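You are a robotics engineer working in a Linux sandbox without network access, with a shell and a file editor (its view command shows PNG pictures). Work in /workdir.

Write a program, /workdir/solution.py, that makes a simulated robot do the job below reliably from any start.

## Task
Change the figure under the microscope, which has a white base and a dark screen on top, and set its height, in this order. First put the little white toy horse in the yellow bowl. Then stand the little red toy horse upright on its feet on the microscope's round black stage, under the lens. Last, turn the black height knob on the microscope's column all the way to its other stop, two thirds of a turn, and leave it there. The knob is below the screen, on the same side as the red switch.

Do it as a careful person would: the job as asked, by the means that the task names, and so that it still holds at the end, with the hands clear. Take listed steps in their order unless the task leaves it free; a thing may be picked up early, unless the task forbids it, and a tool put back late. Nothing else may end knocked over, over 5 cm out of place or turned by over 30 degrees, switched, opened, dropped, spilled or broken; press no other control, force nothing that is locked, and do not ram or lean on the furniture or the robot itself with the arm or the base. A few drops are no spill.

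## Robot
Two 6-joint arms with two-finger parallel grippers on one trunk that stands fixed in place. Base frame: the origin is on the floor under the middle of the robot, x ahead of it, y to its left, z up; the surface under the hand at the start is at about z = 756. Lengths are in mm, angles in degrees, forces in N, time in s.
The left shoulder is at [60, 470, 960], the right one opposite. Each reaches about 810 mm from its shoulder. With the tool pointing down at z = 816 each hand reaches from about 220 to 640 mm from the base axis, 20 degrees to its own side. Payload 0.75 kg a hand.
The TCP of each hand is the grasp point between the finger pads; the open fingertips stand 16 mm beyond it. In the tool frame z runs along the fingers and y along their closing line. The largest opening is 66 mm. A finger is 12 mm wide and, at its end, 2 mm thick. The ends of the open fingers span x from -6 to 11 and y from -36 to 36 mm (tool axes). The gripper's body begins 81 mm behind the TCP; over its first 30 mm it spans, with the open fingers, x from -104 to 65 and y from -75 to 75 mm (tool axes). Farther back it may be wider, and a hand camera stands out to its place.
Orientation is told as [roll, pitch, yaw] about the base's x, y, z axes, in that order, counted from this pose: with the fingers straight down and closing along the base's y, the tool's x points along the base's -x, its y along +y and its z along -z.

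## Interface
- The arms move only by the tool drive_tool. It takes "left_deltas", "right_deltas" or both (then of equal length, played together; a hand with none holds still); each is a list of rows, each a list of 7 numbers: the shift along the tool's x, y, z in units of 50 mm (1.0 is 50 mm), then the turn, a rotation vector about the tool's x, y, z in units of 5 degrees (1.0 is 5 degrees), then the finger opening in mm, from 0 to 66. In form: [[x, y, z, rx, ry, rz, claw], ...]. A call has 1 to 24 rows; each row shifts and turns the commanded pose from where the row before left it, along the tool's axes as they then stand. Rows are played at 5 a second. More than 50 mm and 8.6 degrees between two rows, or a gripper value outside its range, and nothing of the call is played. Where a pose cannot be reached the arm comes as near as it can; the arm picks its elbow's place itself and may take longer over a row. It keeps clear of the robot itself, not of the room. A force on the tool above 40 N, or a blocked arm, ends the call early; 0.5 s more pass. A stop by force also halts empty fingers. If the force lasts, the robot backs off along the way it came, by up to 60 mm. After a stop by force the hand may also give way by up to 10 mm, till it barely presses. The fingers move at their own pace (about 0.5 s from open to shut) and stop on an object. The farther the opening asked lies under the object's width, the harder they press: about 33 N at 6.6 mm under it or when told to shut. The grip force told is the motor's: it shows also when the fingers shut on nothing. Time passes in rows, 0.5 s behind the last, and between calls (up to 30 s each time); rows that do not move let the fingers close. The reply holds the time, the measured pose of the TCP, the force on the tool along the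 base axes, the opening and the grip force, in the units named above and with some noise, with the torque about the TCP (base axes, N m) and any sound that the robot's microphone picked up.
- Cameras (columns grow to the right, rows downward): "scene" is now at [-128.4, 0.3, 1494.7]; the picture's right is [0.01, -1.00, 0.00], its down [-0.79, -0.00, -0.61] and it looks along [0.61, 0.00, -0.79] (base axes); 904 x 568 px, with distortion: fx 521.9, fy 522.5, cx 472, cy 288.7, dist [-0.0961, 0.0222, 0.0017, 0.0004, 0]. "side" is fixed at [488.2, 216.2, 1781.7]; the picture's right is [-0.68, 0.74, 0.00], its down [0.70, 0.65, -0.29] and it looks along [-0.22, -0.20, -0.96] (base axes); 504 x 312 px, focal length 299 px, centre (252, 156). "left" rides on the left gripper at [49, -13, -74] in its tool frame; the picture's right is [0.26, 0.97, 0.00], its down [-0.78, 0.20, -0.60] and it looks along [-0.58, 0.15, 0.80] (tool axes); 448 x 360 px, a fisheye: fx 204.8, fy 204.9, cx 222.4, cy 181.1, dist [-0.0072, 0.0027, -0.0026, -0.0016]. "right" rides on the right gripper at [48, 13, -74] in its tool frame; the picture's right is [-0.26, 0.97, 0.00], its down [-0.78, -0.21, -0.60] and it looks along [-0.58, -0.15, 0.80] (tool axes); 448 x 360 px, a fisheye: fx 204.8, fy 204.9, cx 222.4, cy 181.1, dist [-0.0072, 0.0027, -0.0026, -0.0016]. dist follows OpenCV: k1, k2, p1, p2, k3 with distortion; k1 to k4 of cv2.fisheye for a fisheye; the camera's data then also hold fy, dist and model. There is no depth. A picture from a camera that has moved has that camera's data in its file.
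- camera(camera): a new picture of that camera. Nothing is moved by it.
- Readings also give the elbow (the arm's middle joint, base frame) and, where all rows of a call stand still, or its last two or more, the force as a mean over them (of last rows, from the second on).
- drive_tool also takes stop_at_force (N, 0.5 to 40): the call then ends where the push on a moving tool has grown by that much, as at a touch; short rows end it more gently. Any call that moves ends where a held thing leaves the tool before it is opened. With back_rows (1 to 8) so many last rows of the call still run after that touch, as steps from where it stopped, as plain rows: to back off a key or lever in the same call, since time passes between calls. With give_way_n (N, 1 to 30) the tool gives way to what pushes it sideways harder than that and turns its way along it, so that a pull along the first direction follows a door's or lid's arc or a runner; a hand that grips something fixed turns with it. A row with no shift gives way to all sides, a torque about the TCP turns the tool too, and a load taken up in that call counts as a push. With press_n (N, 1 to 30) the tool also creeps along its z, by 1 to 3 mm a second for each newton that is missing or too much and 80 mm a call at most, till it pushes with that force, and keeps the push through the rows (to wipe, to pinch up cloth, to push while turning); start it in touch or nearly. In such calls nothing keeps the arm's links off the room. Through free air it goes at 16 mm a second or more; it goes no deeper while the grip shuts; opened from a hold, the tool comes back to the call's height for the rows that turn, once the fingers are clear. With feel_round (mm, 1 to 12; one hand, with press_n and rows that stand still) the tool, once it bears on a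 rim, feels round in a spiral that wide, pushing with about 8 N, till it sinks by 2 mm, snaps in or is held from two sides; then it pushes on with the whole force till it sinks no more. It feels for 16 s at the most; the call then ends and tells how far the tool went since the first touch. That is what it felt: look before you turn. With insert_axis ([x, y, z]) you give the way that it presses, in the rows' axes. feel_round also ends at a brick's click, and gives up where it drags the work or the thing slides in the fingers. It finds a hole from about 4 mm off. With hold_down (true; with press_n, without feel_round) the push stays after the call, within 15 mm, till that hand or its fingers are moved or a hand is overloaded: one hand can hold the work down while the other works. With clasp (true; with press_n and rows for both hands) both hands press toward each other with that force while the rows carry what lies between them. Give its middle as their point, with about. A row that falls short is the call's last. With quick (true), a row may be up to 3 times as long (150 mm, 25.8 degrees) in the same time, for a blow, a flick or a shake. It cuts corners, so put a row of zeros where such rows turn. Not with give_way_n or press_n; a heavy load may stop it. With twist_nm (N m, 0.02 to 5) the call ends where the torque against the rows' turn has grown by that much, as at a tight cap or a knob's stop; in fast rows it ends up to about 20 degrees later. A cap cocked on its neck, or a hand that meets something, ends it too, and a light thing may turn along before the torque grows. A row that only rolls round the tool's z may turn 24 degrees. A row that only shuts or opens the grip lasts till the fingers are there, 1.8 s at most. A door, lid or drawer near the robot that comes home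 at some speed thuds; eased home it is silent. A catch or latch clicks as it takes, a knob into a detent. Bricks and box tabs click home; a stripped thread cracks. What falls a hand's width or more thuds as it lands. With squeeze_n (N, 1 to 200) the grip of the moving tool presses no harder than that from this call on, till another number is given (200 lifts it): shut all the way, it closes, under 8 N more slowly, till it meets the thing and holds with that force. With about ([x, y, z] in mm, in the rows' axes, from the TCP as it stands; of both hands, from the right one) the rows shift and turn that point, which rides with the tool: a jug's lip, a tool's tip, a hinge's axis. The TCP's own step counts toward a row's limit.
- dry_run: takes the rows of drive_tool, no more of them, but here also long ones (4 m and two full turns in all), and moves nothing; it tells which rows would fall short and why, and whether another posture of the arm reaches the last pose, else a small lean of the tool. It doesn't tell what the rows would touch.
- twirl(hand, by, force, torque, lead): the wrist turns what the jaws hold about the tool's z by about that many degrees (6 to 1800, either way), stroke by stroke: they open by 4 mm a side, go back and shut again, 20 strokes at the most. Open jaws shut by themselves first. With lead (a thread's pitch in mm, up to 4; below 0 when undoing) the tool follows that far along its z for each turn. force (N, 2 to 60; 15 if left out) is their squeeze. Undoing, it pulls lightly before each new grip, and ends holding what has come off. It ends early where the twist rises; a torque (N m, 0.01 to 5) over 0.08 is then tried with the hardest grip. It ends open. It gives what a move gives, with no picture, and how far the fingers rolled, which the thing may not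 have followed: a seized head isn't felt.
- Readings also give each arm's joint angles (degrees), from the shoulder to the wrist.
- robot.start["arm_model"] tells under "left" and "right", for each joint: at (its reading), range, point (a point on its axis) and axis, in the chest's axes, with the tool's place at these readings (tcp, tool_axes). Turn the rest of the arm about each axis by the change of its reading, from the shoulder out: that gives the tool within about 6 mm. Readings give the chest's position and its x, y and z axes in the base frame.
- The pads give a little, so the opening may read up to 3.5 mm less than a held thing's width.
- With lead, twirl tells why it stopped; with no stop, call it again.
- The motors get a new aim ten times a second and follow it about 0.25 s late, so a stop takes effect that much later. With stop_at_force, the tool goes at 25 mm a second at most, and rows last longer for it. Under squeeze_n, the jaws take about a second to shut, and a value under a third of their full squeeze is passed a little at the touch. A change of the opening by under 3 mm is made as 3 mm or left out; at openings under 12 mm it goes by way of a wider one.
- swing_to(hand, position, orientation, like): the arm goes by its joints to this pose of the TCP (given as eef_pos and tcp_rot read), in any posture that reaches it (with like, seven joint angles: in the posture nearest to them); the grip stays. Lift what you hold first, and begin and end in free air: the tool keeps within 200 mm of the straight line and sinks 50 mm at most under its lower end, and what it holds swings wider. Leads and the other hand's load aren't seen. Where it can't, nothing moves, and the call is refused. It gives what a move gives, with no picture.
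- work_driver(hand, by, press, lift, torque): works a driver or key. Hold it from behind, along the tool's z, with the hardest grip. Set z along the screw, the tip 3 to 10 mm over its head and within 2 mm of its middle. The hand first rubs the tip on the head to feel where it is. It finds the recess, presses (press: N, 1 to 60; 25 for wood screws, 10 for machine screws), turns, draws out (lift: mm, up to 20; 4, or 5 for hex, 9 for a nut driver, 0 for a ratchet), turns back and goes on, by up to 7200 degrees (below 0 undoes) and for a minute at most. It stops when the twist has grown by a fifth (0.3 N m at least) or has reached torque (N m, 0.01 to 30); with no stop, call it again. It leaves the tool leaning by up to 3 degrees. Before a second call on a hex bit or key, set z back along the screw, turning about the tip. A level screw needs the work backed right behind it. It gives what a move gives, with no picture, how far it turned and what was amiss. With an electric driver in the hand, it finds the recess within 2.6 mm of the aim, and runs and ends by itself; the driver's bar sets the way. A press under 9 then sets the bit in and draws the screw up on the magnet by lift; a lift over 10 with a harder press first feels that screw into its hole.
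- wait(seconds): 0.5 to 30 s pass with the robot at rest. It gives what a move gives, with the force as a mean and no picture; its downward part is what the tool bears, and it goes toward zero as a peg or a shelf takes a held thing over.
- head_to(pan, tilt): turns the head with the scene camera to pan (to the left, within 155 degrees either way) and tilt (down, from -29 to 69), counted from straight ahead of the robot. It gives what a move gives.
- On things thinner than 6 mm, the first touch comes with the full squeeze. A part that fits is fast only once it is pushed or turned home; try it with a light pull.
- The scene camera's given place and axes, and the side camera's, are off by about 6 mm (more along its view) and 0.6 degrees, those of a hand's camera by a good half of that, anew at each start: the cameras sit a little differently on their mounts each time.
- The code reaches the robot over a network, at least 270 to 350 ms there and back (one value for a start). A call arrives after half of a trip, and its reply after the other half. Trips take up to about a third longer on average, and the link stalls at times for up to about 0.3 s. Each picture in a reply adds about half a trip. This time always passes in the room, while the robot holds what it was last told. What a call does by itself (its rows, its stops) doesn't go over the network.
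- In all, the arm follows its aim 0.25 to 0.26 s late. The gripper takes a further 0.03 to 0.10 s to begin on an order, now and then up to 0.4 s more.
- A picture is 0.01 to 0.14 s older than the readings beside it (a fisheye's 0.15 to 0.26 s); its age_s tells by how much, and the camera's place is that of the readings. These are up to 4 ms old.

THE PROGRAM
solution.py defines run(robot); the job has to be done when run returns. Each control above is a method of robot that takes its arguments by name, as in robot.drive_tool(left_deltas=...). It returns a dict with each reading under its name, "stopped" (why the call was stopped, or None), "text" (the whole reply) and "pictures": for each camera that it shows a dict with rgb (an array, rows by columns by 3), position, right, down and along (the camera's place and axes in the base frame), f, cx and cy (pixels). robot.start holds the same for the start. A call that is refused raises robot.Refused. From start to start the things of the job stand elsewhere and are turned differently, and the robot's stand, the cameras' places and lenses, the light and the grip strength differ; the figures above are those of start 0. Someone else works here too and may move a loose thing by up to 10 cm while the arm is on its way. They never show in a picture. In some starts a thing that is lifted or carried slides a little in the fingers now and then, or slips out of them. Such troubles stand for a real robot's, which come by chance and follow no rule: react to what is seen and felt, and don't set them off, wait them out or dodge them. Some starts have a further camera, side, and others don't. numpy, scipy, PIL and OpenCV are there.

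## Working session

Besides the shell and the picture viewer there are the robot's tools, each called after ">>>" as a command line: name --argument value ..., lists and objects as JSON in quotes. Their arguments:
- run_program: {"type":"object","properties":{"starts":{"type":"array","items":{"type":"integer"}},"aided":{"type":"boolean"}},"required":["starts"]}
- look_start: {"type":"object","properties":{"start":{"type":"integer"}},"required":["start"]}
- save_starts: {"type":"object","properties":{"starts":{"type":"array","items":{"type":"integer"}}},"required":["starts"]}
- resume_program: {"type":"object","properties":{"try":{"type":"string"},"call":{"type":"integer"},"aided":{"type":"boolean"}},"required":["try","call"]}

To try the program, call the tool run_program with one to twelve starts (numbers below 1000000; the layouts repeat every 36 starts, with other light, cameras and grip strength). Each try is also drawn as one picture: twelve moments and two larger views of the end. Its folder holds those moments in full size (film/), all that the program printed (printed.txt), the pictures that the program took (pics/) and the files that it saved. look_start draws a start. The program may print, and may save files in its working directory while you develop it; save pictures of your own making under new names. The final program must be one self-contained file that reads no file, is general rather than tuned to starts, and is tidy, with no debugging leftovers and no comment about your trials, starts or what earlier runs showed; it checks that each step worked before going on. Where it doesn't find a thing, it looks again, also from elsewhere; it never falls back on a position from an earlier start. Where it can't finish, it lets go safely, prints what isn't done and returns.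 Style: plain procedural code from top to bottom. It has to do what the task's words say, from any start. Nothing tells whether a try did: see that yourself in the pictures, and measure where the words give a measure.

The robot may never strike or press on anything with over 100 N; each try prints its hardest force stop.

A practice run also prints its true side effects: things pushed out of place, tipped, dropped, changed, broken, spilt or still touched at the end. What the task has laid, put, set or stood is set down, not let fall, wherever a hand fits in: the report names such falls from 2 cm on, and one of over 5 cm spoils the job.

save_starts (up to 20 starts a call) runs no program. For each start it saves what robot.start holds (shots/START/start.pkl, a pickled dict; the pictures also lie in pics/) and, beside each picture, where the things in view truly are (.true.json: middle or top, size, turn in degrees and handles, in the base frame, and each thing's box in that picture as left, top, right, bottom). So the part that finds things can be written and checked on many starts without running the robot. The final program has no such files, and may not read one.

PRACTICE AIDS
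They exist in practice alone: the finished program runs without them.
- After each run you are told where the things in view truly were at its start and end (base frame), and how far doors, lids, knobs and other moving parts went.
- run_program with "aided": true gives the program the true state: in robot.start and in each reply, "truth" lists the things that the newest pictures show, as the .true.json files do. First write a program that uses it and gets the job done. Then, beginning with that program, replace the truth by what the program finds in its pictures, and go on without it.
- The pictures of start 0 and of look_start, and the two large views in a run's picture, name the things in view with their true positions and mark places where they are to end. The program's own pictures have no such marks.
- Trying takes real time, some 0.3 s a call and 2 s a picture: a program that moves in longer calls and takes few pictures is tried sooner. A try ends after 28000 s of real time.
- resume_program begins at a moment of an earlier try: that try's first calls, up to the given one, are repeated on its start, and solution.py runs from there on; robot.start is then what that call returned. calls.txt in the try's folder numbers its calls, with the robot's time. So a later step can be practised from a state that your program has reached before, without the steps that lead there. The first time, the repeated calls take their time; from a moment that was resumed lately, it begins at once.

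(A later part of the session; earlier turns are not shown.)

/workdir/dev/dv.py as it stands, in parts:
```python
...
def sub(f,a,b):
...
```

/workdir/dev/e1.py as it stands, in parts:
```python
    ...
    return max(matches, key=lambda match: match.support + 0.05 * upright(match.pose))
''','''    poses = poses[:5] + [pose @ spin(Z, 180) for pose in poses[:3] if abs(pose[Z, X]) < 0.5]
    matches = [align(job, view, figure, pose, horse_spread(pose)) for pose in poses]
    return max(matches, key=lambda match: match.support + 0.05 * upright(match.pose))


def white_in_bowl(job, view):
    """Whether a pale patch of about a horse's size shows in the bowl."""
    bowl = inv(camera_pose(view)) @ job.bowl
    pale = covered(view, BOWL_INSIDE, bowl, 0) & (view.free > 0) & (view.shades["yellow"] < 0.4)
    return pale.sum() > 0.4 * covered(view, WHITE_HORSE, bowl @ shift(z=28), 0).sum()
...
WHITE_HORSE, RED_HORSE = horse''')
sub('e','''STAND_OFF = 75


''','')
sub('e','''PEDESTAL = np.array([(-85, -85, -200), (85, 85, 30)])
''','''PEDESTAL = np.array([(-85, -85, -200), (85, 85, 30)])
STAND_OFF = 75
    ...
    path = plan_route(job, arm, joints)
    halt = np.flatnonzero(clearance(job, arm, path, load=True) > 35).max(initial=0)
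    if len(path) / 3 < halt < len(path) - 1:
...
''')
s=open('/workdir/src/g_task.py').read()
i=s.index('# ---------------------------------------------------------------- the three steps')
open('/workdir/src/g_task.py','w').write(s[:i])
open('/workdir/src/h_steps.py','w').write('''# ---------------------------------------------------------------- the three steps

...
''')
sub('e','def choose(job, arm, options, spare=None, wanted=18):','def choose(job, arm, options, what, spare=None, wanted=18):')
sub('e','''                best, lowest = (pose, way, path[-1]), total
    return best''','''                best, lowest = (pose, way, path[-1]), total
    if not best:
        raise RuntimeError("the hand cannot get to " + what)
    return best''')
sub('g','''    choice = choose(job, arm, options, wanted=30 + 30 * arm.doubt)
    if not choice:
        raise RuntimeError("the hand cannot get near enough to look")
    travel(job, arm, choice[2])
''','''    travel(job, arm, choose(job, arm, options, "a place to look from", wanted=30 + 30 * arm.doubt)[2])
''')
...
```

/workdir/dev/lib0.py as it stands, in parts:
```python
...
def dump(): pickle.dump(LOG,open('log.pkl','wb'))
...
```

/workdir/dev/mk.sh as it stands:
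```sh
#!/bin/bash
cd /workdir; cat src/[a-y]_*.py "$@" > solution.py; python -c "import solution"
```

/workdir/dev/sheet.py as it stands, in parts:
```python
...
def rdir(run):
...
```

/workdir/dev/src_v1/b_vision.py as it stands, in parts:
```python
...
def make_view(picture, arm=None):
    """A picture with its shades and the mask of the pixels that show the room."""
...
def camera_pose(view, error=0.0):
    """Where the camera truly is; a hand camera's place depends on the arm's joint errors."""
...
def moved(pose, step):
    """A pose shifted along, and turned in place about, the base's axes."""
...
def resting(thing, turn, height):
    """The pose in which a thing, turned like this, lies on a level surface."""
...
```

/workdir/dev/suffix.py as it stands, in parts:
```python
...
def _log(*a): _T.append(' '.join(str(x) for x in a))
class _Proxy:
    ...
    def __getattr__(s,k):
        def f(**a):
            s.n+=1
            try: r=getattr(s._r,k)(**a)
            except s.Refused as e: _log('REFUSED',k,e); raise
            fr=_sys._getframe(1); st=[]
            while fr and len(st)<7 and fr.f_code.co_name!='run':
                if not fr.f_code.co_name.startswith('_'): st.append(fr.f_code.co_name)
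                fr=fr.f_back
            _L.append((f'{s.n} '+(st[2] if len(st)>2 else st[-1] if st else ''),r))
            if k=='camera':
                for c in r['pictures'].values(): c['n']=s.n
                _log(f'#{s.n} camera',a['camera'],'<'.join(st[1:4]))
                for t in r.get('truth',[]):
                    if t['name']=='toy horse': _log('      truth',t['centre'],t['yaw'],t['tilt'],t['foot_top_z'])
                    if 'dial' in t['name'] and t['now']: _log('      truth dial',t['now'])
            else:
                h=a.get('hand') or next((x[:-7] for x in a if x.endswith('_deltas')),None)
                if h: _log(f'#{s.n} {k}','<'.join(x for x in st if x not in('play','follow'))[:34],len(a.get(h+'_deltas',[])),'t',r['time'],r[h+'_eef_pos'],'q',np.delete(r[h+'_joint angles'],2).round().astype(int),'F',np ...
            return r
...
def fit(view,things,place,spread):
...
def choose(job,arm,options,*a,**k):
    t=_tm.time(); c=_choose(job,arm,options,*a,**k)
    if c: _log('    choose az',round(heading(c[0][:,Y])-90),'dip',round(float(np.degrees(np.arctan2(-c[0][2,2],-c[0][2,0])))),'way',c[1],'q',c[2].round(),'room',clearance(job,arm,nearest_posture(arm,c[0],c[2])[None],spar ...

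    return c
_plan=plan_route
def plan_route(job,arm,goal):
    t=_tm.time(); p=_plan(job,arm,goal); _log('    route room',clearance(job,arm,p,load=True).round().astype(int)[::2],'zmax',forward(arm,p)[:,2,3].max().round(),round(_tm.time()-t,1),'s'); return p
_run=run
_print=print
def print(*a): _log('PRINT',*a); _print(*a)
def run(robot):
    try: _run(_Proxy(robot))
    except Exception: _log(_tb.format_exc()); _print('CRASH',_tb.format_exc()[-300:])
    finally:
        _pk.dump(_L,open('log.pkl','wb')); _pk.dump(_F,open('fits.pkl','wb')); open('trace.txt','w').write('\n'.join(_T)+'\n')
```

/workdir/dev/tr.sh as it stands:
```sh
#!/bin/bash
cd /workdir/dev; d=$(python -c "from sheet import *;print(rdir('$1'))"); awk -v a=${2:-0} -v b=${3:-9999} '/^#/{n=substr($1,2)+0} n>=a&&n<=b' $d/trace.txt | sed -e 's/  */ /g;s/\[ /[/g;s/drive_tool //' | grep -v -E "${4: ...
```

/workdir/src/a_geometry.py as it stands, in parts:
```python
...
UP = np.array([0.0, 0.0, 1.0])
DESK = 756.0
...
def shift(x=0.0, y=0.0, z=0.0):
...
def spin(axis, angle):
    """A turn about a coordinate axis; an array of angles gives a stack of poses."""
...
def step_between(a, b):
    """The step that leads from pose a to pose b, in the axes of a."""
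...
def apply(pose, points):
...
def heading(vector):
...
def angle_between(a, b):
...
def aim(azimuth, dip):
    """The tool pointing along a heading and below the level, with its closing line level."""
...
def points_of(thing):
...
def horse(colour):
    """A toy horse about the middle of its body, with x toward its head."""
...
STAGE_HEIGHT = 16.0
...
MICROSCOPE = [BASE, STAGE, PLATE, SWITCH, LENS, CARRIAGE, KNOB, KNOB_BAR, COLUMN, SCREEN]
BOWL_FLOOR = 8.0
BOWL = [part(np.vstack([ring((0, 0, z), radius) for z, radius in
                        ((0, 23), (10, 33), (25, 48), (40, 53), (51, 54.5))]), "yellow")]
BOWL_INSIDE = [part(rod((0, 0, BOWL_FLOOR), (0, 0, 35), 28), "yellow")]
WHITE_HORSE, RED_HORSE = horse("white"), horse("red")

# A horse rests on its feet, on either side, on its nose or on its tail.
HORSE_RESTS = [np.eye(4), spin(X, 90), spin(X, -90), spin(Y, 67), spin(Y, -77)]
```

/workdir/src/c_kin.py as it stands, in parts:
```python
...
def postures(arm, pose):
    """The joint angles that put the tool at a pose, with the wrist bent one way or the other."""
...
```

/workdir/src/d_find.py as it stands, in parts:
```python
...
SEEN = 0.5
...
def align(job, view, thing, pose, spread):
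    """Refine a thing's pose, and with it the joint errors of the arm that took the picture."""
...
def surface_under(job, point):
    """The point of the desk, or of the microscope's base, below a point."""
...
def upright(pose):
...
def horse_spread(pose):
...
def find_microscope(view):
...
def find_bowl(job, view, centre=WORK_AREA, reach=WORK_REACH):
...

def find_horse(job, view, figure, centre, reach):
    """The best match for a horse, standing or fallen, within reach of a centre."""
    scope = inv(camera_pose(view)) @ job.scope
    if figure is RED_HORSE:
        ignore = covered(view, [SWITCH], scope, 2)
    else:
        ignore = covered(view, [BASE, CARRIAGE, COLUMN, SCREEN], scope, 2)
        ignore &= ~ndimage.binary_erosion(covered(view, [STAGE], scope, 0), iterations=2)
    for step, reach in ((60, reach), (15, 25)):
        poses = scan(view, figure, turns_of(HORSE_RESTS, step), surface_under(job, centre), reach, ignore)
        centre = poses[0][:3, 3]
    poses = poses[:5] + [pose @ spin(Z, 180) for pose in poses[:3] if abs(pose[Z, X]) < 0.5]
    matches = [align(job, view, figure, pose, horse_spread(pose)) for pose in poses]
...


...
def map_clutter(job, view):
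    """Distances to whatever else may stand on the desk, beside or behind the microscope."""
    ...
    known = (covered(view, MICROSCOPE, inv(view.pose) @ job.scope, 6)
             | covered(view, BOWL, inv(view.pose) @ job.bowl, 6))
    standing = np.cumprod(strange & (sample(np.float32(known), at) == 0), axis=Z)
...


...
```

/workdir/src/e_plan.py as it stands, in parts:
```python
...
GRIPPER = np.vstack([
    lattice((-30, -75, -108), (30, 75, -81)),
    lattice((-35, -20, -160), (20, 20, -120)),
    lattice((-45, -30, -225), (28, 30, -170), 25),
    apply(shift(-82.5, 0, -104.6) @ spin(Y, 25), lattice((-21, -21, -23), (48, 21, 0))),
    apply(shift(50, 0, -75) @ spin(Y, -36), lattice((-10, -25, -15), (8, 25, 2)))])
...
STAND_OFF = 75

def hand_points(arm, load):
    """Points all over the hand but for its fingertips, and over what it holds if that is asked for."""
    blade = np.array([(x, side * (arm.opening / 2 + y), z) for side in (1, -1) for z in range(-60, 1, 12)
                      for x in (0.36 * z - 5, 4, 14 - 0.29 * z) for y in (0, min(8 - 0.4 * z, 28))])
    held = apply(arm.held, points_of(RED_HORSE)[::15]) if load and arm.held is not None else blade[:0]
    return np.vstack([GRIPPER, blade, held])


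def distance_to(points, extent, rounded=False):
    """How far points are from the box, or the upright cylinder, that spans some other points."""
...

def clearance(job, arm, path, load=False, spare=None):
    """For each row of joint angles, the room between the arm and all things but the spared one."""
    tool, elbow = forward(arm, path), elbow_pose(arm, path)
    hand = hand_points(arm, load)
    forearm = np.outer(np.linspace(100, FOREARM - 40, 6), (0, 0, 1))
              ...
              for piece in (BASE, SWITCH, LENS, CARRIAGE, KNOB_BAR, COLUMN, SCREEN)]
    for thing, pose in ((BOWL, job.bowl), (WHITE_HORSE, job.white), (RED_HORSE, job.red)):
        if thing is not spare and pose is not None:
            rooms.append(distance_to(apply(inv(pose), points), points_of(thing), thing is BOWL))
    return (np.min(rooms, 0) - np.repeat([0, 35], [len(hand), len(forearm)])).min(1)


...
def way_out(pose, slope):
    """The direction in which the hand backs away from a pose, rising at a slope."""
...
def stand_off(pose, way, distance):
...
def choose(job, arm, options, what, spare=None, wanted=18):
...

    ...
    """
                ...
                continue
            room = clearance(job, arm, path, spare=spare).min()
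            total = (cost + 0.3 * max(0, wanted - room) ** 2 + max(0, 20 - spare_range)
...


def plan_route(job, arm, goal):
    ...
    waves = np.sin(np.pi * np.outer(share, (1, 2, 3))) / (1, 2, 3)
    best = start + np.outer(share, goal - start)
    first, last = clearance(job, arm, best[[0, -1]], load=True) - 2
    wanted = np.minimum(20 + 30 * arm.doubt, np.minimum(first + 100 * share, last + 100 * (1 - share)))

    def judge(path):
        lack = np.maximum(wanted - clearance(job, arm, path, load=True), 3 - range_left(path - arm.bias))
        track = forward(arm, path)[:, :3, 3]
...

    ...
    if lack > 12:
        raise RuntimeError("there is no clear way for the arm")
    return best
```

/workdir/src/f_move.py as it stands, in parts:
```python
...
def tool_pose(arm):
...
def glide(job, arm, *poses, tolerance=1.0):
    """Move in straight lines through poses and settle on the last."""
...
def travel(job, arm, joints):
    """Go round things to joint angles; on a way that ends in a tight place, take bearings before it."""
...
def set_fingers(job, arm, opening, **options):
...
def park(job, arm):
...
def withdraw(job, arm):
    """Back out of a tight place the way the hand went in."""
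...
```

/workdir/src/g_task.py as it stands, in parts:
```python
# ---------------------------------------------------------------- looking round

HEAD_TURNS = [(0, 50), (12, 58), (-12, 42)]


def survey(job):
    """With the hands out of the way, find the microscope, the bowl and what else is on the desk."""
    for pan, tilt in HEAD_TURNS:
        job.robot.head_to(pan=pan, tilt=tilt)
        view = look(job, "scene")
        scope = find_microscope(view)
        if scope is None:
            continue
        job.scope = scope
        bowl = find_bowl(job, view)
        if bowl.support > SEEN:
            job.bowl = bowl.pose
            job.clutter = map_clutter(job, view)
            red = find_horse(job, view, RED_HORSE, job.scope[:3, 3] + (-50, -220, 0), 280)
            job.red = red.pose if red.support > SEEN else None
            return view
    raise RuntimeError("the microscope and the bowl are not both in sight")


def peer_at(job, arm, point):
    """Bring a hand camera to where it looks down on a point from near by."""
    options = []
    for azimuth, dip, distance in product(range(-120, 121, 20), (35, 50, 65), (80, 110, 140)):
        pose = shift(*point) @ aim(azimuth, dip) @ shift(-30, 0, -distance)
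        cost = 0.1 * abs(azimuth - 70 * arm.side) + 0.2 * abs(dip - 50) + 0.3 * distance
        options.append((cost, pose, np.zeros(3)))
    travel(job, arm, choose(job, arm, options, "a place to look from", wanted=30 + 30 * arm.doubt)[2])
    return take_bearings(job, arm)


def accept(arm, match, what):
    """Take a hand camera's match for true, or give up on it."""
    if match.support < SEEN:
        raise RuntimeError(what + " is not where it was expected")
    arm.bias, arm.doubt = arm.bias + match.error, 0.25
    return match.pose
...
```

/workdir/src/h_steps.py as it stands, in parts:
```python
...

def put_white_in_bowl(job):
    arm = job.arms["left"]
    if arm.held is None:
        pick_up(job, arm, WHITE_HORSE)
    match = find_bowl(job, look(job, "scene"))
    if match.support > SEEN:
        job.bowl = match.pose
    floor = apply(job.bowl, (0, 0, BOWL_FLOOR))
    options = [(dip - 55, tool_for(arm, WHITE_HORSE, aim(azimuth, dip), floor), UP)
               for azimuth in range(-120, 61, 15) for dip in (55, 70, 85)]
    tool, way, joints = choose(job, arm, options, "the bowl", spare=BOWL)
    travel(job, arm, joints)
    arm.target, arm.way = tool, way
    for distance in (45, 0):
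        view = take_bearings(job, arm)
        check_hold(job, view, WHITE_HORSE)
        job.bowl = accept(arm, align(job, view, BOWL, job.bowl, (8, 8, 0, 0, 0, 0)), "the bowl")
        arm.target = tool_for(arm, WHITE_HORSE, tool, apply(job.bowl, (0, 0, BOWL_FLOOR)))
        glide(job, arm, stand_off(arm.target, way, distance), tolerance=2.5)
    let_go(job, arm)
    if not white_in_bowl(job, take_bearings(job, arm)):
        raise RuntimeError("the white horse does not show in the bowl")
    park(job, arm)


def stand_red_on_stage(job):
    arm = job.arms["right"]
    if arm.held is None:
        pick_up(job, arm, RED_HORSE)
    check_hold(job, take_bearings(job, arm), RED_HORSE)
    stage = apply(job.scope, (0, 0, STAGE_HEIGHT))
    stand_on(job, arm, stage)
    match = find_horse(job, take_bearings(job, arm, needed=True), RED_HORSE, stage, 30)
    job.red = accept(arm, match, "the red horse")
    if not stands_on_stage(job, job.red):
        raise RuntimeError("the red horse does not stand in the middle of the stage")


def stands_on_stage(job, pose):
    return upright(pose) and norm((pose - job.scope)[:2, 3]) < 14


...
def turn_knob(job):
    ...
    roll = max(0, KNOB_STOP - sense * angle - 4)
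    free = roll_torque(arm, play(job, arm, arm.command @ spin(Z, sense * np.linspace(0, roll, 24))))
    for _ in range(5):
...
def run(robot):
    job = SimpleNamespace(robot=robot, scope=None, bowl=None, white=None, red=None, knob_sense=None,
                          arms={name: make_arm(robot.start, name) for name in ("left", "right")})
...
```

```bash
cd /workdir/dev; cat > e2.py <<'E'
from ed import sub
sub('a','''WHITE_HORSE, RED_HORSE = horse("white"), horse("red")
''','''WHITE_HORSE, RED_HORSE = horse("white"), horse("red")
THINGS = {"bowl": BOWL, "white horse": WHITE_HORSE, "red horse": RED_HORSE}
''')
sub('d','bowl = inv(camera_pose(view)) @ job.bowl','bowl = inv(camera_pose(view)) @ job.places["bowl"]')
sub('d','inv(view.pose) @ job.bowl, 6))','inv(view.pose) @ job.places["bowl"], 6))')
sub('d','''    poses = poses[:5] + [pose @ spin(Z, 180) for pose in poses[:3] if abs(pose[Z, X]) < 0.5]
    matches = [align(job, view, figure, pose, horse_spread(pose)) for pose in poses]
    return max(matches, key=lambda match: match.support + 0.05 * upright(match.pose))
''','''    standing, fallen = ([pose for pose in poses if upright(pose) == kind] for kind in (True, False))
    return best_match(job, view, figure, standing[:2] + fallen[:4])
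''')
sub('d','''def find_horse(''','''def best_match(job, view, figure, poses):
    """The best match for a horse among some poses, each also taken with head and tail swapped."""
    poses = poses + [pose @ spin(Z, 180) for pose in poses if abs(pose[Z, X]) < 0.5]
    matches = [align(job, view, figure, pose, horse_spread(pose)) for pose in poses]
    return max(matches, key=lambda match: match.support + 0.05 * upright(match.pose))


def find_horse(''')
sub('e','''STAND_OFF = 75
''','''STAND_OFF = 75

# A carried horse is given room for a head at either end.
LOAD = np.vstack([points_of(RED_HORSE)[::25] * (end, 1, 1) for end in (1, -1)])
NO_LOAD = LOAD[:0]
''')
sub('e','''def hand_points(arm, load):
    """Points all over the hand but for its fingertips, and over what it holds if that is asked for."""''','''def hand_points(arm):
    """Points all over the hand but for its fingertips."""''')
sub('e','''    held = apply(arm.held, points_of(RED_HORSE)[::15]) if load and arm.held is not None else blade[:0]
    return np.vstack([GRIPPER, blade, held])
''','''    return np.vstack([GRIPPER, blade])


def load_points(arm):
    return NO_LOAD if arm.held is None else apply(arm.held, LOAD)
''')
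sub('e','path, load=False, spare=None):','path, load=NO_LOAD, spare=None):')
sub('e','hand = hand_points(arm, load)','hand = np.vstack([hand_points(arm), load])')
sub('e','''    for thing, pose in ((BOWL, job.bowl), (WHITE_HORSE, job.white), (RED_HORSE, job.red)):
        if thing is not spare and pose is not None:
            rooms.append(distance_to(apply(inv(pose), points), points_of(thing), thing is BOWL))
''','''    rooms += [distance_to(apply(inv(pose), points), points_of(THINGS[name]), name == "bowl")
              for name, pose in job.places.items() if name != spare]
''')
sub('e','''def choose(job, arm, options, what, spare=None, wanted=18):
    """Of options (cost, pose, way out), take the one that leaves the arm most room and ease.

    Returns its pose, its way out and the joint angles at the start of the way in.
    """
    best, lowest = None, np.inf
    for cost, pose, way in sorted(options, key=lambda option: option[0]):
        stations = [postures(arm, stand_off(pose, way, distance)) for distance in (0, 4, 20, 40, STAND_OFF)]
        if cost >= lowest or not all(stations):
            continue
''','''def choose(job, arm, options, what, wanted=18):
    """Of the options for getting to something, take the one that leaves the arm most room and ease.

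    An option is a cost, a tool pose, the way out from it and the pose of the horse that is taken
    or left there. Returns the pose, the way out and the joint angles at the start of the way in.
    """
    best, lowest = None, np.inf
    for cost, pose, way, figure in sorted(options, key=lambda option: option[0]):
        if cost >= lowest:
            break
        stations = [postures(arm, stand_off(pose, way, distance)) for distance in (0, 4, 20, 40, STAND_OFF)]
        if not all(stations):
            continue
        load = NO_LOAD if figure is None else apply(figure, LOAD)
        load = apply(inv(pose), load[load[:, Z] > load[:, Z].min(initial=np.inf) + 20])
''')
sub('e','room = clearance(job, arm, path, spare=spare).min()','room = clearance(job, arm, path, load, what).min()')
sub('e','"the hand cannot get to " + what','"the hand cannot get to the " + what')
sub('e','''def plan_route(''','''def steady_wrist(path):
    """Shift the forearm's and the hand's rolls away from where the wrist is straight."""
    steps = np.diff(path, axis=0)
    bent = np.clip(abs(path[1:, [4]] + path[:-1, [4]]) / 40 - 0.3, 0.01, 1)
    rolls = steps[:, [3, 5]]
    steps[:, [3, 5]] = bent * (rolls + (rolls * (1 - bent)).sum(0) / bent.sum())
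    return np.cumsum(np.vstack([path[0], steps]), axis=0)


def plan_route(''')
sub('e','''    best = start + np.outer(share, goal - start)
    first, last = clearance(job, arm, best[[0, -1]], load=True) - 2
''','''    best, load = start + np.outer(share, goal - start), load_points(arm)
    first, last = clearance(job, arm, best[[0, -1]], load) - 2
''')
sub('e','''        lack = np.maximum(wanted - clearance(job, arm, path, load=True), 3''','''        path = steady_wrist(path)
        lack = np.maximum(wanted - clearance(job, arm, path, load), 3''')
sub('e','''for the arm")
    return best''','''for the arm")
    return steady_wrist(best)''')
sub('f','clearance(job, arm, path, load=True)','clearance(job, arm, path, load_points(arm))')
open('/workdir/src/g_task.py','w').write('''# ---------------------------------------------------------------- looking round

HEAD_TURNS = [(0, 50), (12, 58), (-12, 42)]


def survey(job):
    """Find the microscope, the bowl and what else is on the desk, turning the head if need be."""
    for pan, tilt in HEAD_TURNS:
        job.robot.head_to(pan=pan, tilt=tilt)
        view = look(job, "scene")
        scope = find_microscope(view)
        if scope is None:
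            continue
        job.scope = scope
        note_place(job, "red horse", find_horse(job, view, RED_HORSE, home_ground(job, "red horse"), 280))
        if note_place(job, "bowl", find_bowl(job, view)):
            if job.clutter is None:
                job.clutter = map_clutter(job, view)
            return
    if job.clutter is None:
        raise RuntimeError("the microscope and the bowl are not both in sight")


def home_ground(job, name):
    """The middle of the part of the desk on which a horse is looked for."""
    return job.scope[:3, 3] + (-50, -220 if name == "red horse" else 150, 0)


def note_place(job, name, match):
    if match.support > SEEN:
        job.places[name] = match.pose
    return match.support > SEEN


def accept(job, arm, name, match):
    """Take a hand camera's match for true, or give up on it."""
    if not note_place(job, name, match):
        raise RuntimeError(f"the {name} is not where it was expected")
    arm.bias, arm.doubt = arm.bias + match.error, 0.25
    return match.pose


def peer_at(job, arm, point):
    """Bring a hand camera to where it looks down on a point from near by."""
    options = []
    for azimuth, dip, distance in product(range(-120, 121, 20), (35, 50, 65), (80, 110, 140)):
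        pose = shift(*point) @ aim(azimuth, dip) @ shift(-30, 0, -distance)
        cost = 0.1 * abs(azimuth - 70 * arm.side) + 0.2 * abs(dip - 50) + 0.3 * distance
        options.append((cost, pose, np.zeros(3), None))
    travel(job, arm, choose(job, arm, options, "place to look from", 30 + 30 * arm.doubt)[2])
    return take_bearings(job, arm)


def locate_horse(job, arm, name):
    """Find a horse with the head camera, then see from near by how it stands or lies."""
    match = find_horse(job, look(job, "scene"), THINGS[name], home_ground(job, name), 280)
    note_place(job, name, match)
    view = peer_at(job, arm, match.pose[:3, 3])
    return accept(job, arm, name, find_horse(job, view, THINGS[name], match.pose[:3, 3], 40))


# ---------------------------------------------------------------- handling the horses

GRIP_POINT = np.array([5.0, 0.0, 7.0])
CARRY_DIP = 31
SQUEEZE = 12


def grips(job, name):
    """Ways to take a horse: by its flanks, or from chest to tail."""
    pose = job.places[name]
    floor = surface_under(job, pose[:3, 3])[Z]
    for axis, skew, half_turn in product((Y, X), (0, -10, 10, -20, 20), (90, -90)):
        if abs(pose[Z, axis]) > 0.3 or (axis == X and skew):
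            continue
        for dip in (22, 25, 28, 32, 45, 60, 75, 90, 100, 110, 120):
            tool = shift(*pose[:3, 3]) @ aim(heading(pose[:, axis]) + half_turn + skew, dip) @ shift(*-GRIP_POINT)
            tool = shift(z=max(0, floor + 1 - apply(tool, [(0, 0, 16), (11, 0, 16)])[:, Z].min())) @ tool
            cost = 0.6 * abs(skew) + 40 * (axis == X)
            lean = angle_between(tool[:3, :3].T @ pose[:3, Z], aim(0, CARRY_DIP)[Z, :3])
            cost += min(0.3 * lean ** 2, 150) if name == "red horse" else 0.1 * abs(dip - 60)
            for slope in (14, 45) if dip < 60 else (90,):
                yield cost + 3 * (slope < 45), tool, way_out(tool, slope), pose


def pick_up(job, arm, name):
    figure, first = THINGS[name], job.places[name]
    arm.opening = 50.0
    tool, way, joints = choose(job, arm, grips(job, name), name)
    width = np.ptp(apply(inv(tool) @ first, figure[0].points)[:, Y])
    arm.opening = min(66.0, width + 24)
    travel(job, arm, joints)
    pose, arm.target, arm.way = first, tool, way
    for distance in (30, 0, 0, 0):
        match = best_match(job, take_bearings(job, arm), figure, [pose])
        if match.support > SEEN or norm(step_between(tool_pose(arm), arm.target)[:3]) > 10:
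            pose = accept(job, arm, name, match)
        if norm((pose - first)[:3, 3]) > 20 or abs(pose[:3, X] @ first[:3, X]) < 0.95:
            raise RuntimeError(f"the {name} is no longer as it was seen")
        arm.target = shift(*(pose - first)[:3, 3]) @ tool
        if norm(step_between(tool_pose(arm), arm.target)[:3] * (1, 1.5, 0.8)) < 1.8:
            break
        glide(job, arm, stand_off(arm.target, way, distance), tolerance=4 if distance else 1.4)
    set_fingers(job, arm, width + 7)
    set_fingers(job, arm, 0, squeeze_n=SQUEEZE)
    if not 10 < arm.gap < width + 6:
        set_fingers(job, arm, min(66, width + 24))
        raise RuntimeError(f"the fingers missed the {name}")
    arm.held = inv(tool_pose(arm)) @ job.places.pop(name)
    arm.held[Y, 3] = 0
    withdraw(job, arm)


def check_hold(job, view, name):
    """See how the horse sits between the fingers now; it may have slid or swung in them."""
    arm = view.arm
    scope = inv(camera_pose(view)) @ job.scope
    best, held = SEEN, arm.held
    for swing in (0, 25, -25, 50, -50, 75, -75):
        for swap in (0, 180):
            guess = moved(held, np.array([0, 0, 0, 0, swing, 0.0])) @ spin(Z, swap)
            error, support = fit(view, [THINGS[name], MICROSCOPE],
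                                 lambda step: [inv(arm.eye) @ moved(guess, step), scope],
                                 np.array([3, 0.4, 2.5, 5, 6, 5]))
            if support[0] - 0.1 * bool(swing) > best:
                best, arm.held = support[0] - 0.1 * bool(swing), moved(guess, error)
        if best > 0.68:
            return


def tool_for(arm, turn, spot):
    """The tool pose, turned like this, at which the held horse just touches a spot from above."""
    carried = turn @ arm.held
    carried[:3, 3] = 0
    return shift(*spot[:2]) @ resting(RED_HORSE, carried, spot[Z]) @ inv(arm.held)


def let_go(job, arm, name):
    job.places[name], width, arm.held = tool_pose(arm) @ arm.held, arm.gap, None
    set_fingers(job, arm, min(66, width + 7))
    set_fingers(job, arm, min(66, width + 24))
    withdraw(job, arm)


def stand_on(job, arm, name, spot):
    """Stand the held horse on its feet at a spot."""
    up = arm.held[:3, Z]
    dip, roll = np.degrees(np.arcsin(-up[Z])), heading(up[:2] * (-1, 1))
    options = []
    for azimuth, lean, slope in product(range(-90, 121, 10), range(-12, 13, 3), (14, 45)):
        tool = tool_for(arm, aim(azimuth, dip + lean) @ spin(Z, roll), spot)
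        options.append((0.3 * lean ** 2, tool, way_out(tool, slope), tool @ arm.held))
    tool, way, joints = choose(job, arm, options, "place for the " + name)
    travel(job, arm, joints)
    arm.target, arm.way = tool, way
    for distance in (25, 4, 0, 0, 0):
        check_hold(job, take_bearings(job, arm, needed=True), name)
        arm.target = tool_for(arm, tool, spot)
        miss = (tool_pose(arm) - arm.target)[:3, 3]
        if norm(miss) < 4 and miss[Z] < 1:
            break
        glide(job, arm, stand_off(arm.target, way, distance), tolerance=2.5 if distance else 1.4)
    let_go(job, arm, name)


''')
s=open('/workdir/src/h_steps.py').read()
i=s.index('def put_white_in_bowl'); j=s.index('def stands_on_stage')
s=s[:i]+'''def put_white_in_bowl(job):
    arm, name = job.arms["left"], "white horse"
    if arm.held is None:
        locate_horse(job, arm, name)
        pick_up(job, arm, name)
    note_place(job, "bowl", find_bowl(job, look(job, "scene")))
    bowl = job.places["bowl"]
    options = [(dip - 55, tool_for(arm, aim(azimuth, dip), apply(bowl, BOWL_FLOOR * UP)), UP, None)
               for azimuth in range(-120, 61, 15) for dip in (55, 70, 85)]
    tool, way, joints = choose(job, arm, options, "bowl")
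    travel(job, arm, joints)
    arm.target, arm.way = tool, way
    for distance in (45, 0):
        view = take_bearings(job, arm)
        check_hold(job, view, name)
        bowl = accept(job, arm, "bowl", align(job, view, BOWL, bowl, (8, 8, 0, 0, 0, 0)))
        arm.target = tool_for(arm, tool, apply(bowl, BOWL_FLOOR * UP))
        glide(job, arm, stand_off(arm.target, way, distance), tolerance=3)
    let_go(job, arm, name)
    if not white_in_bowl(job, take_bearings(job, arm)):
        raise RuntimeError("the white horse does not show in the bowl")
    park(job, arm)


def stand_red_on_stage(job):
    arm, name = job.arms["right"], "red horse"
    if arm.held is None:
        if stands_on_stage(job, locate_horse(job, arm, name)):
            return
        pick_up(job, arm, name)
    check_hold(job, take_bearings(job, arm), name)
    stand_on(job, arm, name, apply(job.scope, STAGE_HEIGHT * UP))
    pose = job.places[name]
    pose = shift(*pose[:2, 3]) @ resting(RED_HORSE, spin(Z, heading(pose[:, X])), DESK + STAGE_HEIGHT)
    match = best_match(job, take_bearings(job, arm, needed=True), RED_HORSE, [pose])
    if not stands_on_stage(job, accept(job, arm, name, match)):
        raise RuntimeError("the red horse does not stand in the middle of the stage")


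'''+s[j:]
s=s.replace('scope=None, bowl=None, white=None, red=None, knob','scope=None, clutter=None, places={}, knob').replace('np.linspace(0, roll, 24)','np.linspace(0, roll, 4)[1:]')
open('/workdir/src/h_steps.py','w').write(s)
s=open('suffix.py').read()
s=s.replace("spare=k.get('spare')","spare=a[0]").replace("clearance(job,arm,p,load=True)","clearance(job,arm,p,load_points(arm))")
s=s.replace("_run=run\n","""_S={}; _K={}
def _snap(job,view):
    _S[view.picture['n']]=_cp.deepcopy(dict(scope=job.scope,places=job.places,arms=job.arms)); _K['clutter']=job.clutter; return view
_look=look
def look(job,camera): return _snap(job,_look(job,camera))
_tbear=take_bearings
def take_bearings(job,*a,**k): return _snap(job,_tbear(job,*a,**k))
def _hp(p): return f"{apply(p,(5.5,0,2.2))} yaw {heading(p[:,X]):.0f} tilt {angle_between(p[:3,Z],UP):.0f}"
_ch=check_hold
def check_hold(job,view,*a,**k):
    r=_ch(job,view,*a,**k); _log('      HELD',_hp(tool_pose(view.arm)@view.arm.held),'in tool',view.arm.held[:3,3],r if r is not None else ''); return r
_bm=best_match
def best_match(*a,**k):
    m=_bm(*a,**k); _log('      BEST',_hp(m.pose),round(m.support,2)); return m
_run=run
""").replace("_pk.dump(_L,open('log.pkl','wb'));","_pk.dump(_L,open('log.pkl','wb')); _pk.dump((_S,_K),open('snaps.pkl','wb'));").replace("'<'.join(st[1:4])","'<'.join([x for x in st if x not in('look','take_bearings','persist')][:2])").replace("not in('play','follow')","not in('play','follow','persist')")
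open('suffix.py','w').write(s)
E
python e2.py; ./mk.sh dev/suffix.py; cat >> dv.py <<'E'
_C={}
def moment(run,n):
    import copy
    if run not in _C:
        L=load(run); _C[run]=({c['n']:(k,c,r.get('truth')) for t,r in L[1:] for k,c in r.get('pictures',{}).items()},)+pickle.load(open(rdir(run)+'/snaps.pkl','rb'))
    P,S,K=_C[run]; k,c,tr=P[n]; job=SimpleNamespace(**copy.deepcopy(S[n]),**K)
    return job,make_view(c,job.arms.get(k)),tr
E
df -h /workdir | tail -1; du -sh ../runs
```

```text
/dev/vda        252G  2.3G   79G   3% /
589M	../runs
```

>>> run_program --starts '[4,7,8,9,10,11]' --aided true

```text
start 4: the program ran to its end; ended at 267 s after 104 calls; force stops 0; side effects: none; picture: runs/013_start4/film.png
truly, at the start (base frame, mm): toy horse middle [391.0, -22.0, 795.0], turned 90.0 degrees; trinket bowl middle [307.0, 212.0, 782.0], turned -114.0 degrees; toy horse middle [421.0, -386.0, 779.0], turned 29.0 degrees; coin microscope stage top [391.0, -27.0, 772.0], turned -120.0 degrees; coin microscope middle [412.0, -40.0, 901.0], turned -120.0 degrees; coin microscope lamp switch middle [330.0, -59.0, 777.0], turned to -0.0 degrees (shut 0.0, open 40.0); coin microscope plug middle [505.0, 110.0, 777.0], turned 89.0 degrees; coin microscope cord middle [548.0, 35.0, 770.0]; desk lamp arm middle [546.0, -134.0, 1292.0], turned to 0.1 degrees (shut -15.0, open 35.0); model lorry middle [570.0, 200.0, 776.0], turned 110.0 degrees; calculator equals key middle [652.0, 84.0, 771.0], slid to -0.0 (shut 0.0, open 2.0); calculator zero key middle [652.0, 128.0, 771.0], slid to -0.0 (shut 0.0, open 2.0); ink pad middle [620.0, -29.0, 764.0], turned 91.0 degrees; calculator three key middle [674.0, 84.0, 771.0], slid to -0.0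 (shut 0.0, open 2.0); calculator one key middle [674.0, 128.0, 771.0], slid to -0.0 (shut 0.0, open 2.0); rubber stamp middle [620.0, -150.0, 795.0], turned 100.0 degrees
truly, at the end (base frame, mm): toy horse middle [315.0, 227.0, 786.0], turned 53.0 degrees; trinket bowl middle [307.0, 212.0, 782.0], turned -114.0 degrees; toy horse middle [397.0, -26.0, 795.0], turned 10.0 degrees; coin microscope stage top [391.0, -28.0, 772.0], turned -119.0 degrees; coin microscope focus dial middle [423.0, -84.0, 908.0], turned to 240.0 degrees (shut 0.0, open 240.0); desk lamp middle [555.0, -450.0, 1041.0], turned 90.0 degrees
truly, parts that move: coin microscope lamp switch turns from 0 (shut) to 40 (open) degrees: -0 at the start, -0 to -0 on the way, -0 at the end; desk lamp arm turns from -15 (shut) to 35 (open) degrees: 0.1 at the start, 0.1 to 0.1 on the way, 0.1 at the end; calculator equals key slides from 0 (shut) to 2 (open) mm: -0 at the start, -0 to -0 on the way, -0 at the end; calculator zero key slides from 0 (shut) to 2 (open) mm: -0 at the start, -0 to -0 on the way, -0 at the end; calculator three key slides from 0 (shut) to 2 (open) mm: -0 at the start, -0 to -0 on the way, -0 at the end; calculator one key slides from 0 (shut) to 2 (open) mm: -0 at the start, -0 to -0 on the way, -0 at the end; calculator plus key slides from 0 (shut) to 2 (open) mm: -0 at the start, -0 to -0 on the way, -0 at the end; calculator point key slides from 0 (shut) to 2 (open) mm: -0 at the start, -0 to -0 on the way, -0 at the end
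Done

start 7: the program ran to its end; ended at 351 s after 118 calls; force stops 0; side effects: none; picture: runs/013_start7/film.png
truly, at the start (base frame, mm): toy horse middle [441.0, -72.0, 795.0], turned 90.0 degrees; trinket bowl middle [424.0, 136.0, 782.0], turned -124.0 degrees; toy horse middle [352.0, -376.0, 779.0], turned 119.0 degrees; coin microscope stage top [441.0, -77.0, 772.0], turned -120.0 degrees; coin microscope focus dial middle [472.0, -133.0, 908.0], turned to 0.0 degrees (shut 0.0, open 240.0); coin microscope middle [462.0, -89.0, 901.0], turned -120.0 degrees; coin microscope lamp switch middle [380.0, -108.0, 777.0], turned to -0.0 degrees (shut 0.0, open 40.0); coin microscope plug middle [555.0, 60.0, 777.0], turned 89.0 degrees; desk lamp arm middle [596.0, -184.0, 1292.0], turned to 0.1 degrees (shut -15.0, open 35.0); coin microscope cord middle [598.0, -15.0, 770.0]; model lorry middle [620.0, 150.0, 776.0], turned 110.0 degrees; calculator point key middle [702.0, 56.0, 771.0], slid to -0.0 (shut 0.0, open 2.0); calculator zero key middle [702.0, 78.0, 771.0], slid to -0.0 (shut 0.0, open 2.0); calculator equals key middle [702.0, 34.0, 771.0], slid to -0.0 (shut 0.0, open 2.0); calculator plus key middle [702.0, 12.0, 771.0], slid to -0.0 (shut 0.0, open 2.0); ink pad middle [670.0, -79.0, 764.0], turned 91.0 degrees
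truly, at the end (base frame, mm): toy horse middle [426.0, 152.0, 786.0], turned 84.0 degrees; trinket bowl middle [424.0, 136.0, 782.0], turned -125.0 degrees; toy horse middle [352.0, -376.0, 779.0], turned 119.0 degrees; coin microscope stage top [441.0, -77.0, 772.0], turned -120.0 degrees; coin microscope focus dial middle [472.0, -133.0, 908.0], turned to 0.0 degrees (shut 0.0, open 240.0); desk lamp middle [605.0, -500.0, 1041.0], turned 90.0 degrees; desk lamp switch middle [642.0, -470.0, 783.0], turned to -0.0 degrees (shut 0.0, open 40.0); coin microscope lamp switch middle [380.0, -108.0, 777.0], turned to -0.0 degrees (shut 0.0, open 40.0); coin microscope middle [462.0, -89.0, 901.0], turned -120.0 degrees; rubber stamp middle [670.0, -200.0, 795.0], turned 100.0 degrees; mug middle [770.0, -300.0, 803.0], turned -70.0 degrees
truly, parts that move: coin microscope focus dial turns from 0 (shut) to 240 (open) degrees: 0 at the start, 0 to 0 on the way, 0 at the end; coin microscope lamp switch turns from 0 (shut) to 40 (open) degrees: -0 at the start, -0 to -0 on the way, -0 at the end; desk lamp arm turns from -15 (shut) to 35 (open) degrees: 0.1 at the start, 0.1 to 0.1 on the way, 0.1 at the end; calculator point key slides from 0 (shut) to 2 (open) mm: -0 at the start, -0 to -0 on the way, -0 at the end; calculator zero key slides from 0 (shut) to 2 (open) mm: -0 at the start, -0 to -0 on the way, -0 at the end; calculator equals key slides from 0 (shut) to 2 (open) mm: -0 at the start, -0 to -0 on the way, -0 at the end; calculator plus key slides from 0 (shut) to 2 (open) mm: -0 at the start, -0 to -0 on the way, -0 at the end; calculator one key slides from 0 (shut) to 2 (open) mm: -0 at the start, -0 to -0 on the way, -0 at the end
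stand_red_on_stage: the red horse is not where it was expected
stand_red_on_stage: the red horse is not where it was expected
stand_red_on_stage: the red horse is not where it was expected
stand_red_on_stage: the red horse is not where it was expected
stand_red_on_stage: the red horse is not where it was expected
stand_red_on_stage: the red horse is not where it was expected
Not done stand_red_on_stage

start 8: the program ran to its end; ended at 262 s after 99 calls; force stops 0; side effects: none; picture: runs/013_start8/film.png
truly, at the start (base frame, mm): toy horse middle [441.0, -22.0, 795.0], turned 90.0 degrees; trinket bowl middle [343.0, 255.0, 782.0], turned -47.0 degrees; toy horse middle [367.0, -225.0, 779.0], turned -134.0 degrees; coin microscope stage top [441.0, -27.0, 772.0], turned -120.0 degrees; coin microscope focus dial middle [472.0, -83.0, 908.0], turned to 0.0 degrees (shut 0.0, open 240.0); coin microscope middle [462.0, -40.0, 901.0], turned -120.0 degrees; coin microscope lamp switch middle [380.0, -59.0, 777.0], turned to -0.0 degrees (shut 0.0, open 40.0); coin microscope plug middle [555.0, 110.0, 777.0], turned 89.0 degrees; desk lamp arm middle [596.0, -134.0, 1292.0], turned to 0.1 degrees (shut -15.0, open 35.0); coin microscope cord middle [598.0, 35.0, 770.0]; model lorry middle [620.0, 200.0, 776.0], turned 110.0 degrees; rubber stamp middle [670.0, -150.0, 795.0], turned 100.0 degrees
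truly, at the end (base frame, mm): toy horse middle [351.0, 266.0, 786.0], turned 56.0 degrees; trinket bowl middle [343.0, 255.0, 782.0], turned -47.0 degrees; toy horse middle [437.0, -27.0, 795.0], turned -169.0 degrees; coin microscope stage top [441.0, -27.0, 772.0], turned -120.0 degrees; coin microscope focus dial middle [472.0, -84.0, 908.0], turned to 240.0 degrees (shut 0.0, open 240.0)
truly, parts that move: coin microscope focus dial turns from 0 (shut) to 240 (open) degrees: 0 at the start, 0 to 240 on the way, 240 at the end; coin microscope lamp switch turns from 0 (shut) to 40 (open) degrees: -0 at the start, -0 to -0 on the way, -0 at the end; desk lamp arm turns from -15 (shut) to 35 (open) degrees: 0.1 at the start, 0.1 to 0.1 on the way, 0.1 at the end; calculator equals key slides from 0 (shut) to 2 (open) mm: -0 at the start, -0 to -0 on the way, -0 at the end; calculator point key slides from 0 (shut) to 2 (open) mm: -0 at the start, -0 to -0 on the way, -0 at the end; calculator plus key slides from 0 (shut) to 2 (open) mm: -0 at the start, -0 to -0 on the way, -0 at the end; calculator zero key slides from 0 (shut) to 2 (open) mm: -0 at the start, -0 to -0 on the way, -0 at the end; calculator three key slides from 0 (shut) to 2 (open) mm: -0 at the start, -0 to -0 on the way, -0 at the end
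Done

start 9: the program ran to its end; ended at 275 s after 103 calls; force stops 0; side effects: none; picture: runs/013_start9/film.png
truly, at the start (base frame, mm): toy horse middle [441.0, -72.0, 795.0], turned 90.0 degrees; trinket bowl middle [353.0, 128.0, 782.0], turned 91.0 degrees; toy horse middle [380.0, -340.0, 779.0], turned -55.0 degrees; coin microscope stage top [441.0, -77.0, 772.0], turned -120.0 degrees; coin microscope focus dial middle [472.0, -133.0, 908.0], turned to 0.0 degrees (shut 0.0, open 240.0); coin microscope middle [462.0, -90.0, 901.0], turned -120.0 degrees; coin microscope lamp switch middle [380.0, -109.0, 777.0], turned to -0.0 degrees (shut 0.0, open 40.0); coin microscope plug middle [555.0, 60.0, 777.0], turned 89.0 degrees; desk lamp arm middle [596.0, -184.0, 1292.0], turned to 0.1 degrees (shut -15.0, open 35.0); coin microscope cord middle [598.0, -15.0, 770.0]; model lorry middle [620.0, 150.0, 776.0], turned 110.0 degrees; rubber stamp middle [670.0, -200.0, 795.0], turned 100.0 degrees; ink pad middle [670.0, -79.0, 764.0], turned 91.0 degrees
truly, at the end (base frame, mm): toy horse middle [355.0, 141.0, 786.0], turned 83.0 degrees; trinket bowl middle [353.0, 128.0, 782.0], turned 91.0 degrees; toy horse middle [435.0, -77.0, 795.0], turned -171.0 degrees; coin microscope stage top [442.0, -77.0, 772.0], turned -119.0 degrees
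truly, parts that move: coin microscope focus dial turns from 0 (shut) to 240 (open) degrees: 0 at the start, 0 to 240 on the way, 240 at the end; coin microscope lamp switch turns from 0 (shut) to 40 (open) degrees: -0 at the start, -0 to -0 on the way, -0 at the end; desk lamp arm turns from -15 (shut) to 35 (open) degrees: 0.1 at the start, 0.1 to 0.1 on the way, 0.1 at the end; calculator plus key slides from 0 (shut) to 2 (open) mm: -0 at the start, -0 to -0 on the way, -0 at the end; calculator equals key slides from 0 (shut) to 2 (open) mm: -0 at the start, -0 to -0 on the way, -0 at the end; calculator point key slides from 0 (shut) to 2 (open) mm: -0 at the start, -0 to -0 on the way, -0 at the end; calculator zero key slides from 0 (shut) to 2 (open) mm: -0 at the start, -0 to -0 on the way, -0 at the end; calculator minus key slides from 0 (shut) to 2 (open) mm: -0 at the start, -0 to -0 on the way, -0 at the end
Done

start 10: the program ran to its end; ended at 267 s after 99 calls; force stops 0; side effects: none; picture: runs/013_start10/film.png
truly, at the start (base frame, mm): toy horse middle [491.0, -72.0, 795.0], turned 90.0 degrees; trinket bowl middle [415.0, 194.0, 782.0], turned -33.0 degrees; toy horse middle [385.0, -344.0, 779.0], turned -167.0 degrees; coin microscope stage top [491.0, -77.0, 772.0], turned -120.0 degrees; coin microscope focus dial middle [522.0, -133.0, 908.0], turned to 0.0 degrees (shut 0.0, open 240.0); coin microscope middle [512.0, -90.0, 901.0], turned -120.0 degrees; coin microscope lamp switch middle [430.0, -109.0, 777.0], turned to -0.0 degrees (shut 0.0, open 40.0); desk lamp arm middle [646.0, -184.0, 1292.0], turned to 0.1 degrees (shut -15.0, open 35.0); coin microscope plug middle [605.0, 60.0, 777.0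], turned 89.0 degrees
truly, at the end (base frame, mm): toy horse middle [420.0, 202.0, 786.0], turned 57.0 degrees; trinket bowl middle [415.0, 194.0, 782.0], turned -33.0 degrees; toy horse middle [485.0, -77.0, 795.0], turned -164.0 degrees; coin microscope stage top [491.0, -78.0, 772.0], turned -119.0 degrees; coin microscope focus dial middle [523.0, -134.0, 908.0], turned to 240.0 degrees (shut 0.0, open 240.0)
truly, parts that move: coin microscope focus dial turns from 0 (shut) to 240 (open) degrees: 0 at the start, 0 to 240 on the way, 240 at the end; coin microscope lamp switch turns from 0 (shut) to 40 (open) degrees: -0 at the start, -0 to -0 on the way, -0 at the end; desk lamp arm turns from -15 (shut) to 35 (open) degrees: 0.1 at the start, 0.1 to 0.1 on the way, 0.1 at the end; calculator zero key slides from 0 (shut) to 2 (open) mm: -0 at the start, -0 to -0 on the way, -0 at the end; calculator point key slides from 0 (shut) to 2 (open) mm: -0 at the start, -0 to -0 on the way, -0 at the end; calculator equals key slides from 0 (shut) to 2 (open) mm: -0 at the start, -0 to -0 on the way, -0 at the end; calculator plus key slides from 0 (shut) to 2 (open) mm: -0 at the start, -0 to -0 on the way, -0 at the end; calculator one key slides from 0 (shut) to 2 (open) mm: -0 at the start, -0 to -0 on the way, -0 at the end
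Done

start 11: the program ran to its end; ended at 264 s after 102 calls; force stops 0; side effects: none; picture: runs/013_start11/film.png
truly, at the start (base frame, mm): toy horse middle [441.0, 28.0, 795.0], turned 90.0 degrees; trinket bowl middle [349.0, 306.0, 782.0], turned -104.0 degrees; toy horse middle [442.0, -199.0, 779.0], turned 124.0 degrees; coin microscope stage top [441.0, 23.0, 772.0], turned -120.0 degrees; coin microscope focus dial middle [472.0, -33.0, 908.0], turned to 0.0 degrees (shut 0.0, open 240.0); coin microscope middle [462.0, 10.0, 901.0], turned -120.0 degrees; coin microscope lamp switch middle [380.0, -9.0, 777.0], turned to -0.0 degrees (shut 0.0, open 40.0); coin microscope plug middle [555.0, 160.0, 777.0], turned 89.0 degrees; model lorry middle [620.0, 250.0, 776.0], turned 110.0 degrees; coin microscope cord middle [598.0, 85.0, 770.0]; desk lamp arm middle [596.0, -84.0, 1292.0], turned to 0.1 degrees (shut -15.0, open 35.0); rubber stamp middle [670.0, -100.0, 795.0], turned 100.0 degrees; calculator zero key middle [702.0, 178.0, 771.0], slid to -0.0 (shut 0.0, open 2.0); calculator point key middle [702.0, 156.0, 771.0], slid to -0.0 (shut 0.0, open 2.0); calculator equals key middle [702.0, 134.0, 771.0], slid to -0.0 (shut 0.0, open 2.0); calculator plus key middle [702.0, 112.0, 771.0], slid to -0.0 (shut 0.0, open 2.0)
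truly, at the end (base frame, mm): toy horse middle [353.0, 317.0, 786.0], turned 52.0 degrees; trinket bowl middle [349.0, 306.0, 782.0], turned -104.0 degrees; toy horse middle [438.0, 22.0, 795.0], turned -170.0 degrees; coin microscope stage top [442.0, 22.0, 772.0], turned -119.0 degrees; coin microscope focus dial middle [473.0, -34.0, 908.0], turned to 240.0 degrees (shut 0.0, open 240.0)
truly, parts that move: coin microscope focus dial turns from 0 (shut) to 240 (open) degrees: 0 at the start, 0 to 240 on the way, 240 at the end; coin microscope lamp switch turns from 0 (shut) to 40 (open) degrees: -0 at the start, -0 to -0 on the way, -0 at the end; desk lamp arm turns from -15 (shut) to 35 (open) degrees: 0.1 at the start, 0.1 to 0.1 on the way, 0.1 at the end; calculator zero key slides from 0 (shut) to 2 (open) mm: -0 at the start, -0 to -0 on the way, -0 at the end; calculator point key slides from 0 (shut) to 2 (open) mm: -0 at the start, -0 to -0 on the way, -0 at the end; calculator equals key slides from 0 (shut) to 2 (open) mm: -0 at the start, -0 to -0 on the way, -0 at the end; calculator plus key slides from 0 (shut) to 2 (open) mm: -0 at the start, -0 to -0 on the way, -0 at the end; calculator minus key slides from 0 (shut) to 2 (open) mm: -0 at the start, -0 to -0 on the way, -0 at the end
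Done
```

```bash
cd /workdir/dev; ./tr.sh 13_7 30 46 'truth \[426|miss' | grep -A40 -m1 "camera scene" | grep -v "align<best" | cut -c1-150 | head -14; n=$(./tr.sh 13_7 30 46 | grep camera | tail -3 | sed 's/#//;s/ .*//' | tr '\n' ',' | sed 's/,$//'); echo $n; python multi.py "13_7:$n"
```

```text
#30 camera scene put_white_in_bowl
 truth [413.0, -5.0, 820.0] 105.0 1 [797.0, 843.0]
 truth [352.0, -376.0, 779.0] 119.0 0 [756.0, 801.0]
 fit align<find_bowl BOWL [46 84] [-0.2 1.2 0. 0. 0. 0. 0. 0. 0. 0. 0. 0. ]
 choose az -90 dip 55 way [0. 0. 1.] q [31. 24. 101. -136. -45. 92.] room [33.4] 0.0 s
 route room [5 18 29 40 49 45 41 39 35 35 37] zmax 876.0 0.4 s
#31 travel<put_white_in_bowl 24 t 88.1 [414.2, 130.3, 883.9] q [31 23 101 -132 -47 87] F [5 -3 0] Mz 0.04 gap 15.8 9.3 
#32 camera left put_white_in_bowl
 truth [418.0, 130.0, 877.0] 80.0 21 [846.0, 908.0]
 truth [352.0, -376.0, 779.0] 119.0 0 [756.0, 801.0]
 fit take_bearings<take_bearings MICROSCOPE [52] [0.7 0.3 -0.5 1.7 -0.6 -0.6]
 fit check_hold<check_hold WHITE_HORSE [88 72] [-1.3 -0.3 0.4 -11.9 -1.7 -7. ]
 fit check_hold<check_hold WHITE_HORSE [60 64] [-1.5 -0. 0.2 0.2 -2.9 -6. ]
 HELD [420.4 130.6 877.3] yaw 81 tilt 20 in tool [2.9 -0.3 7.4] 
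40,43,46
```

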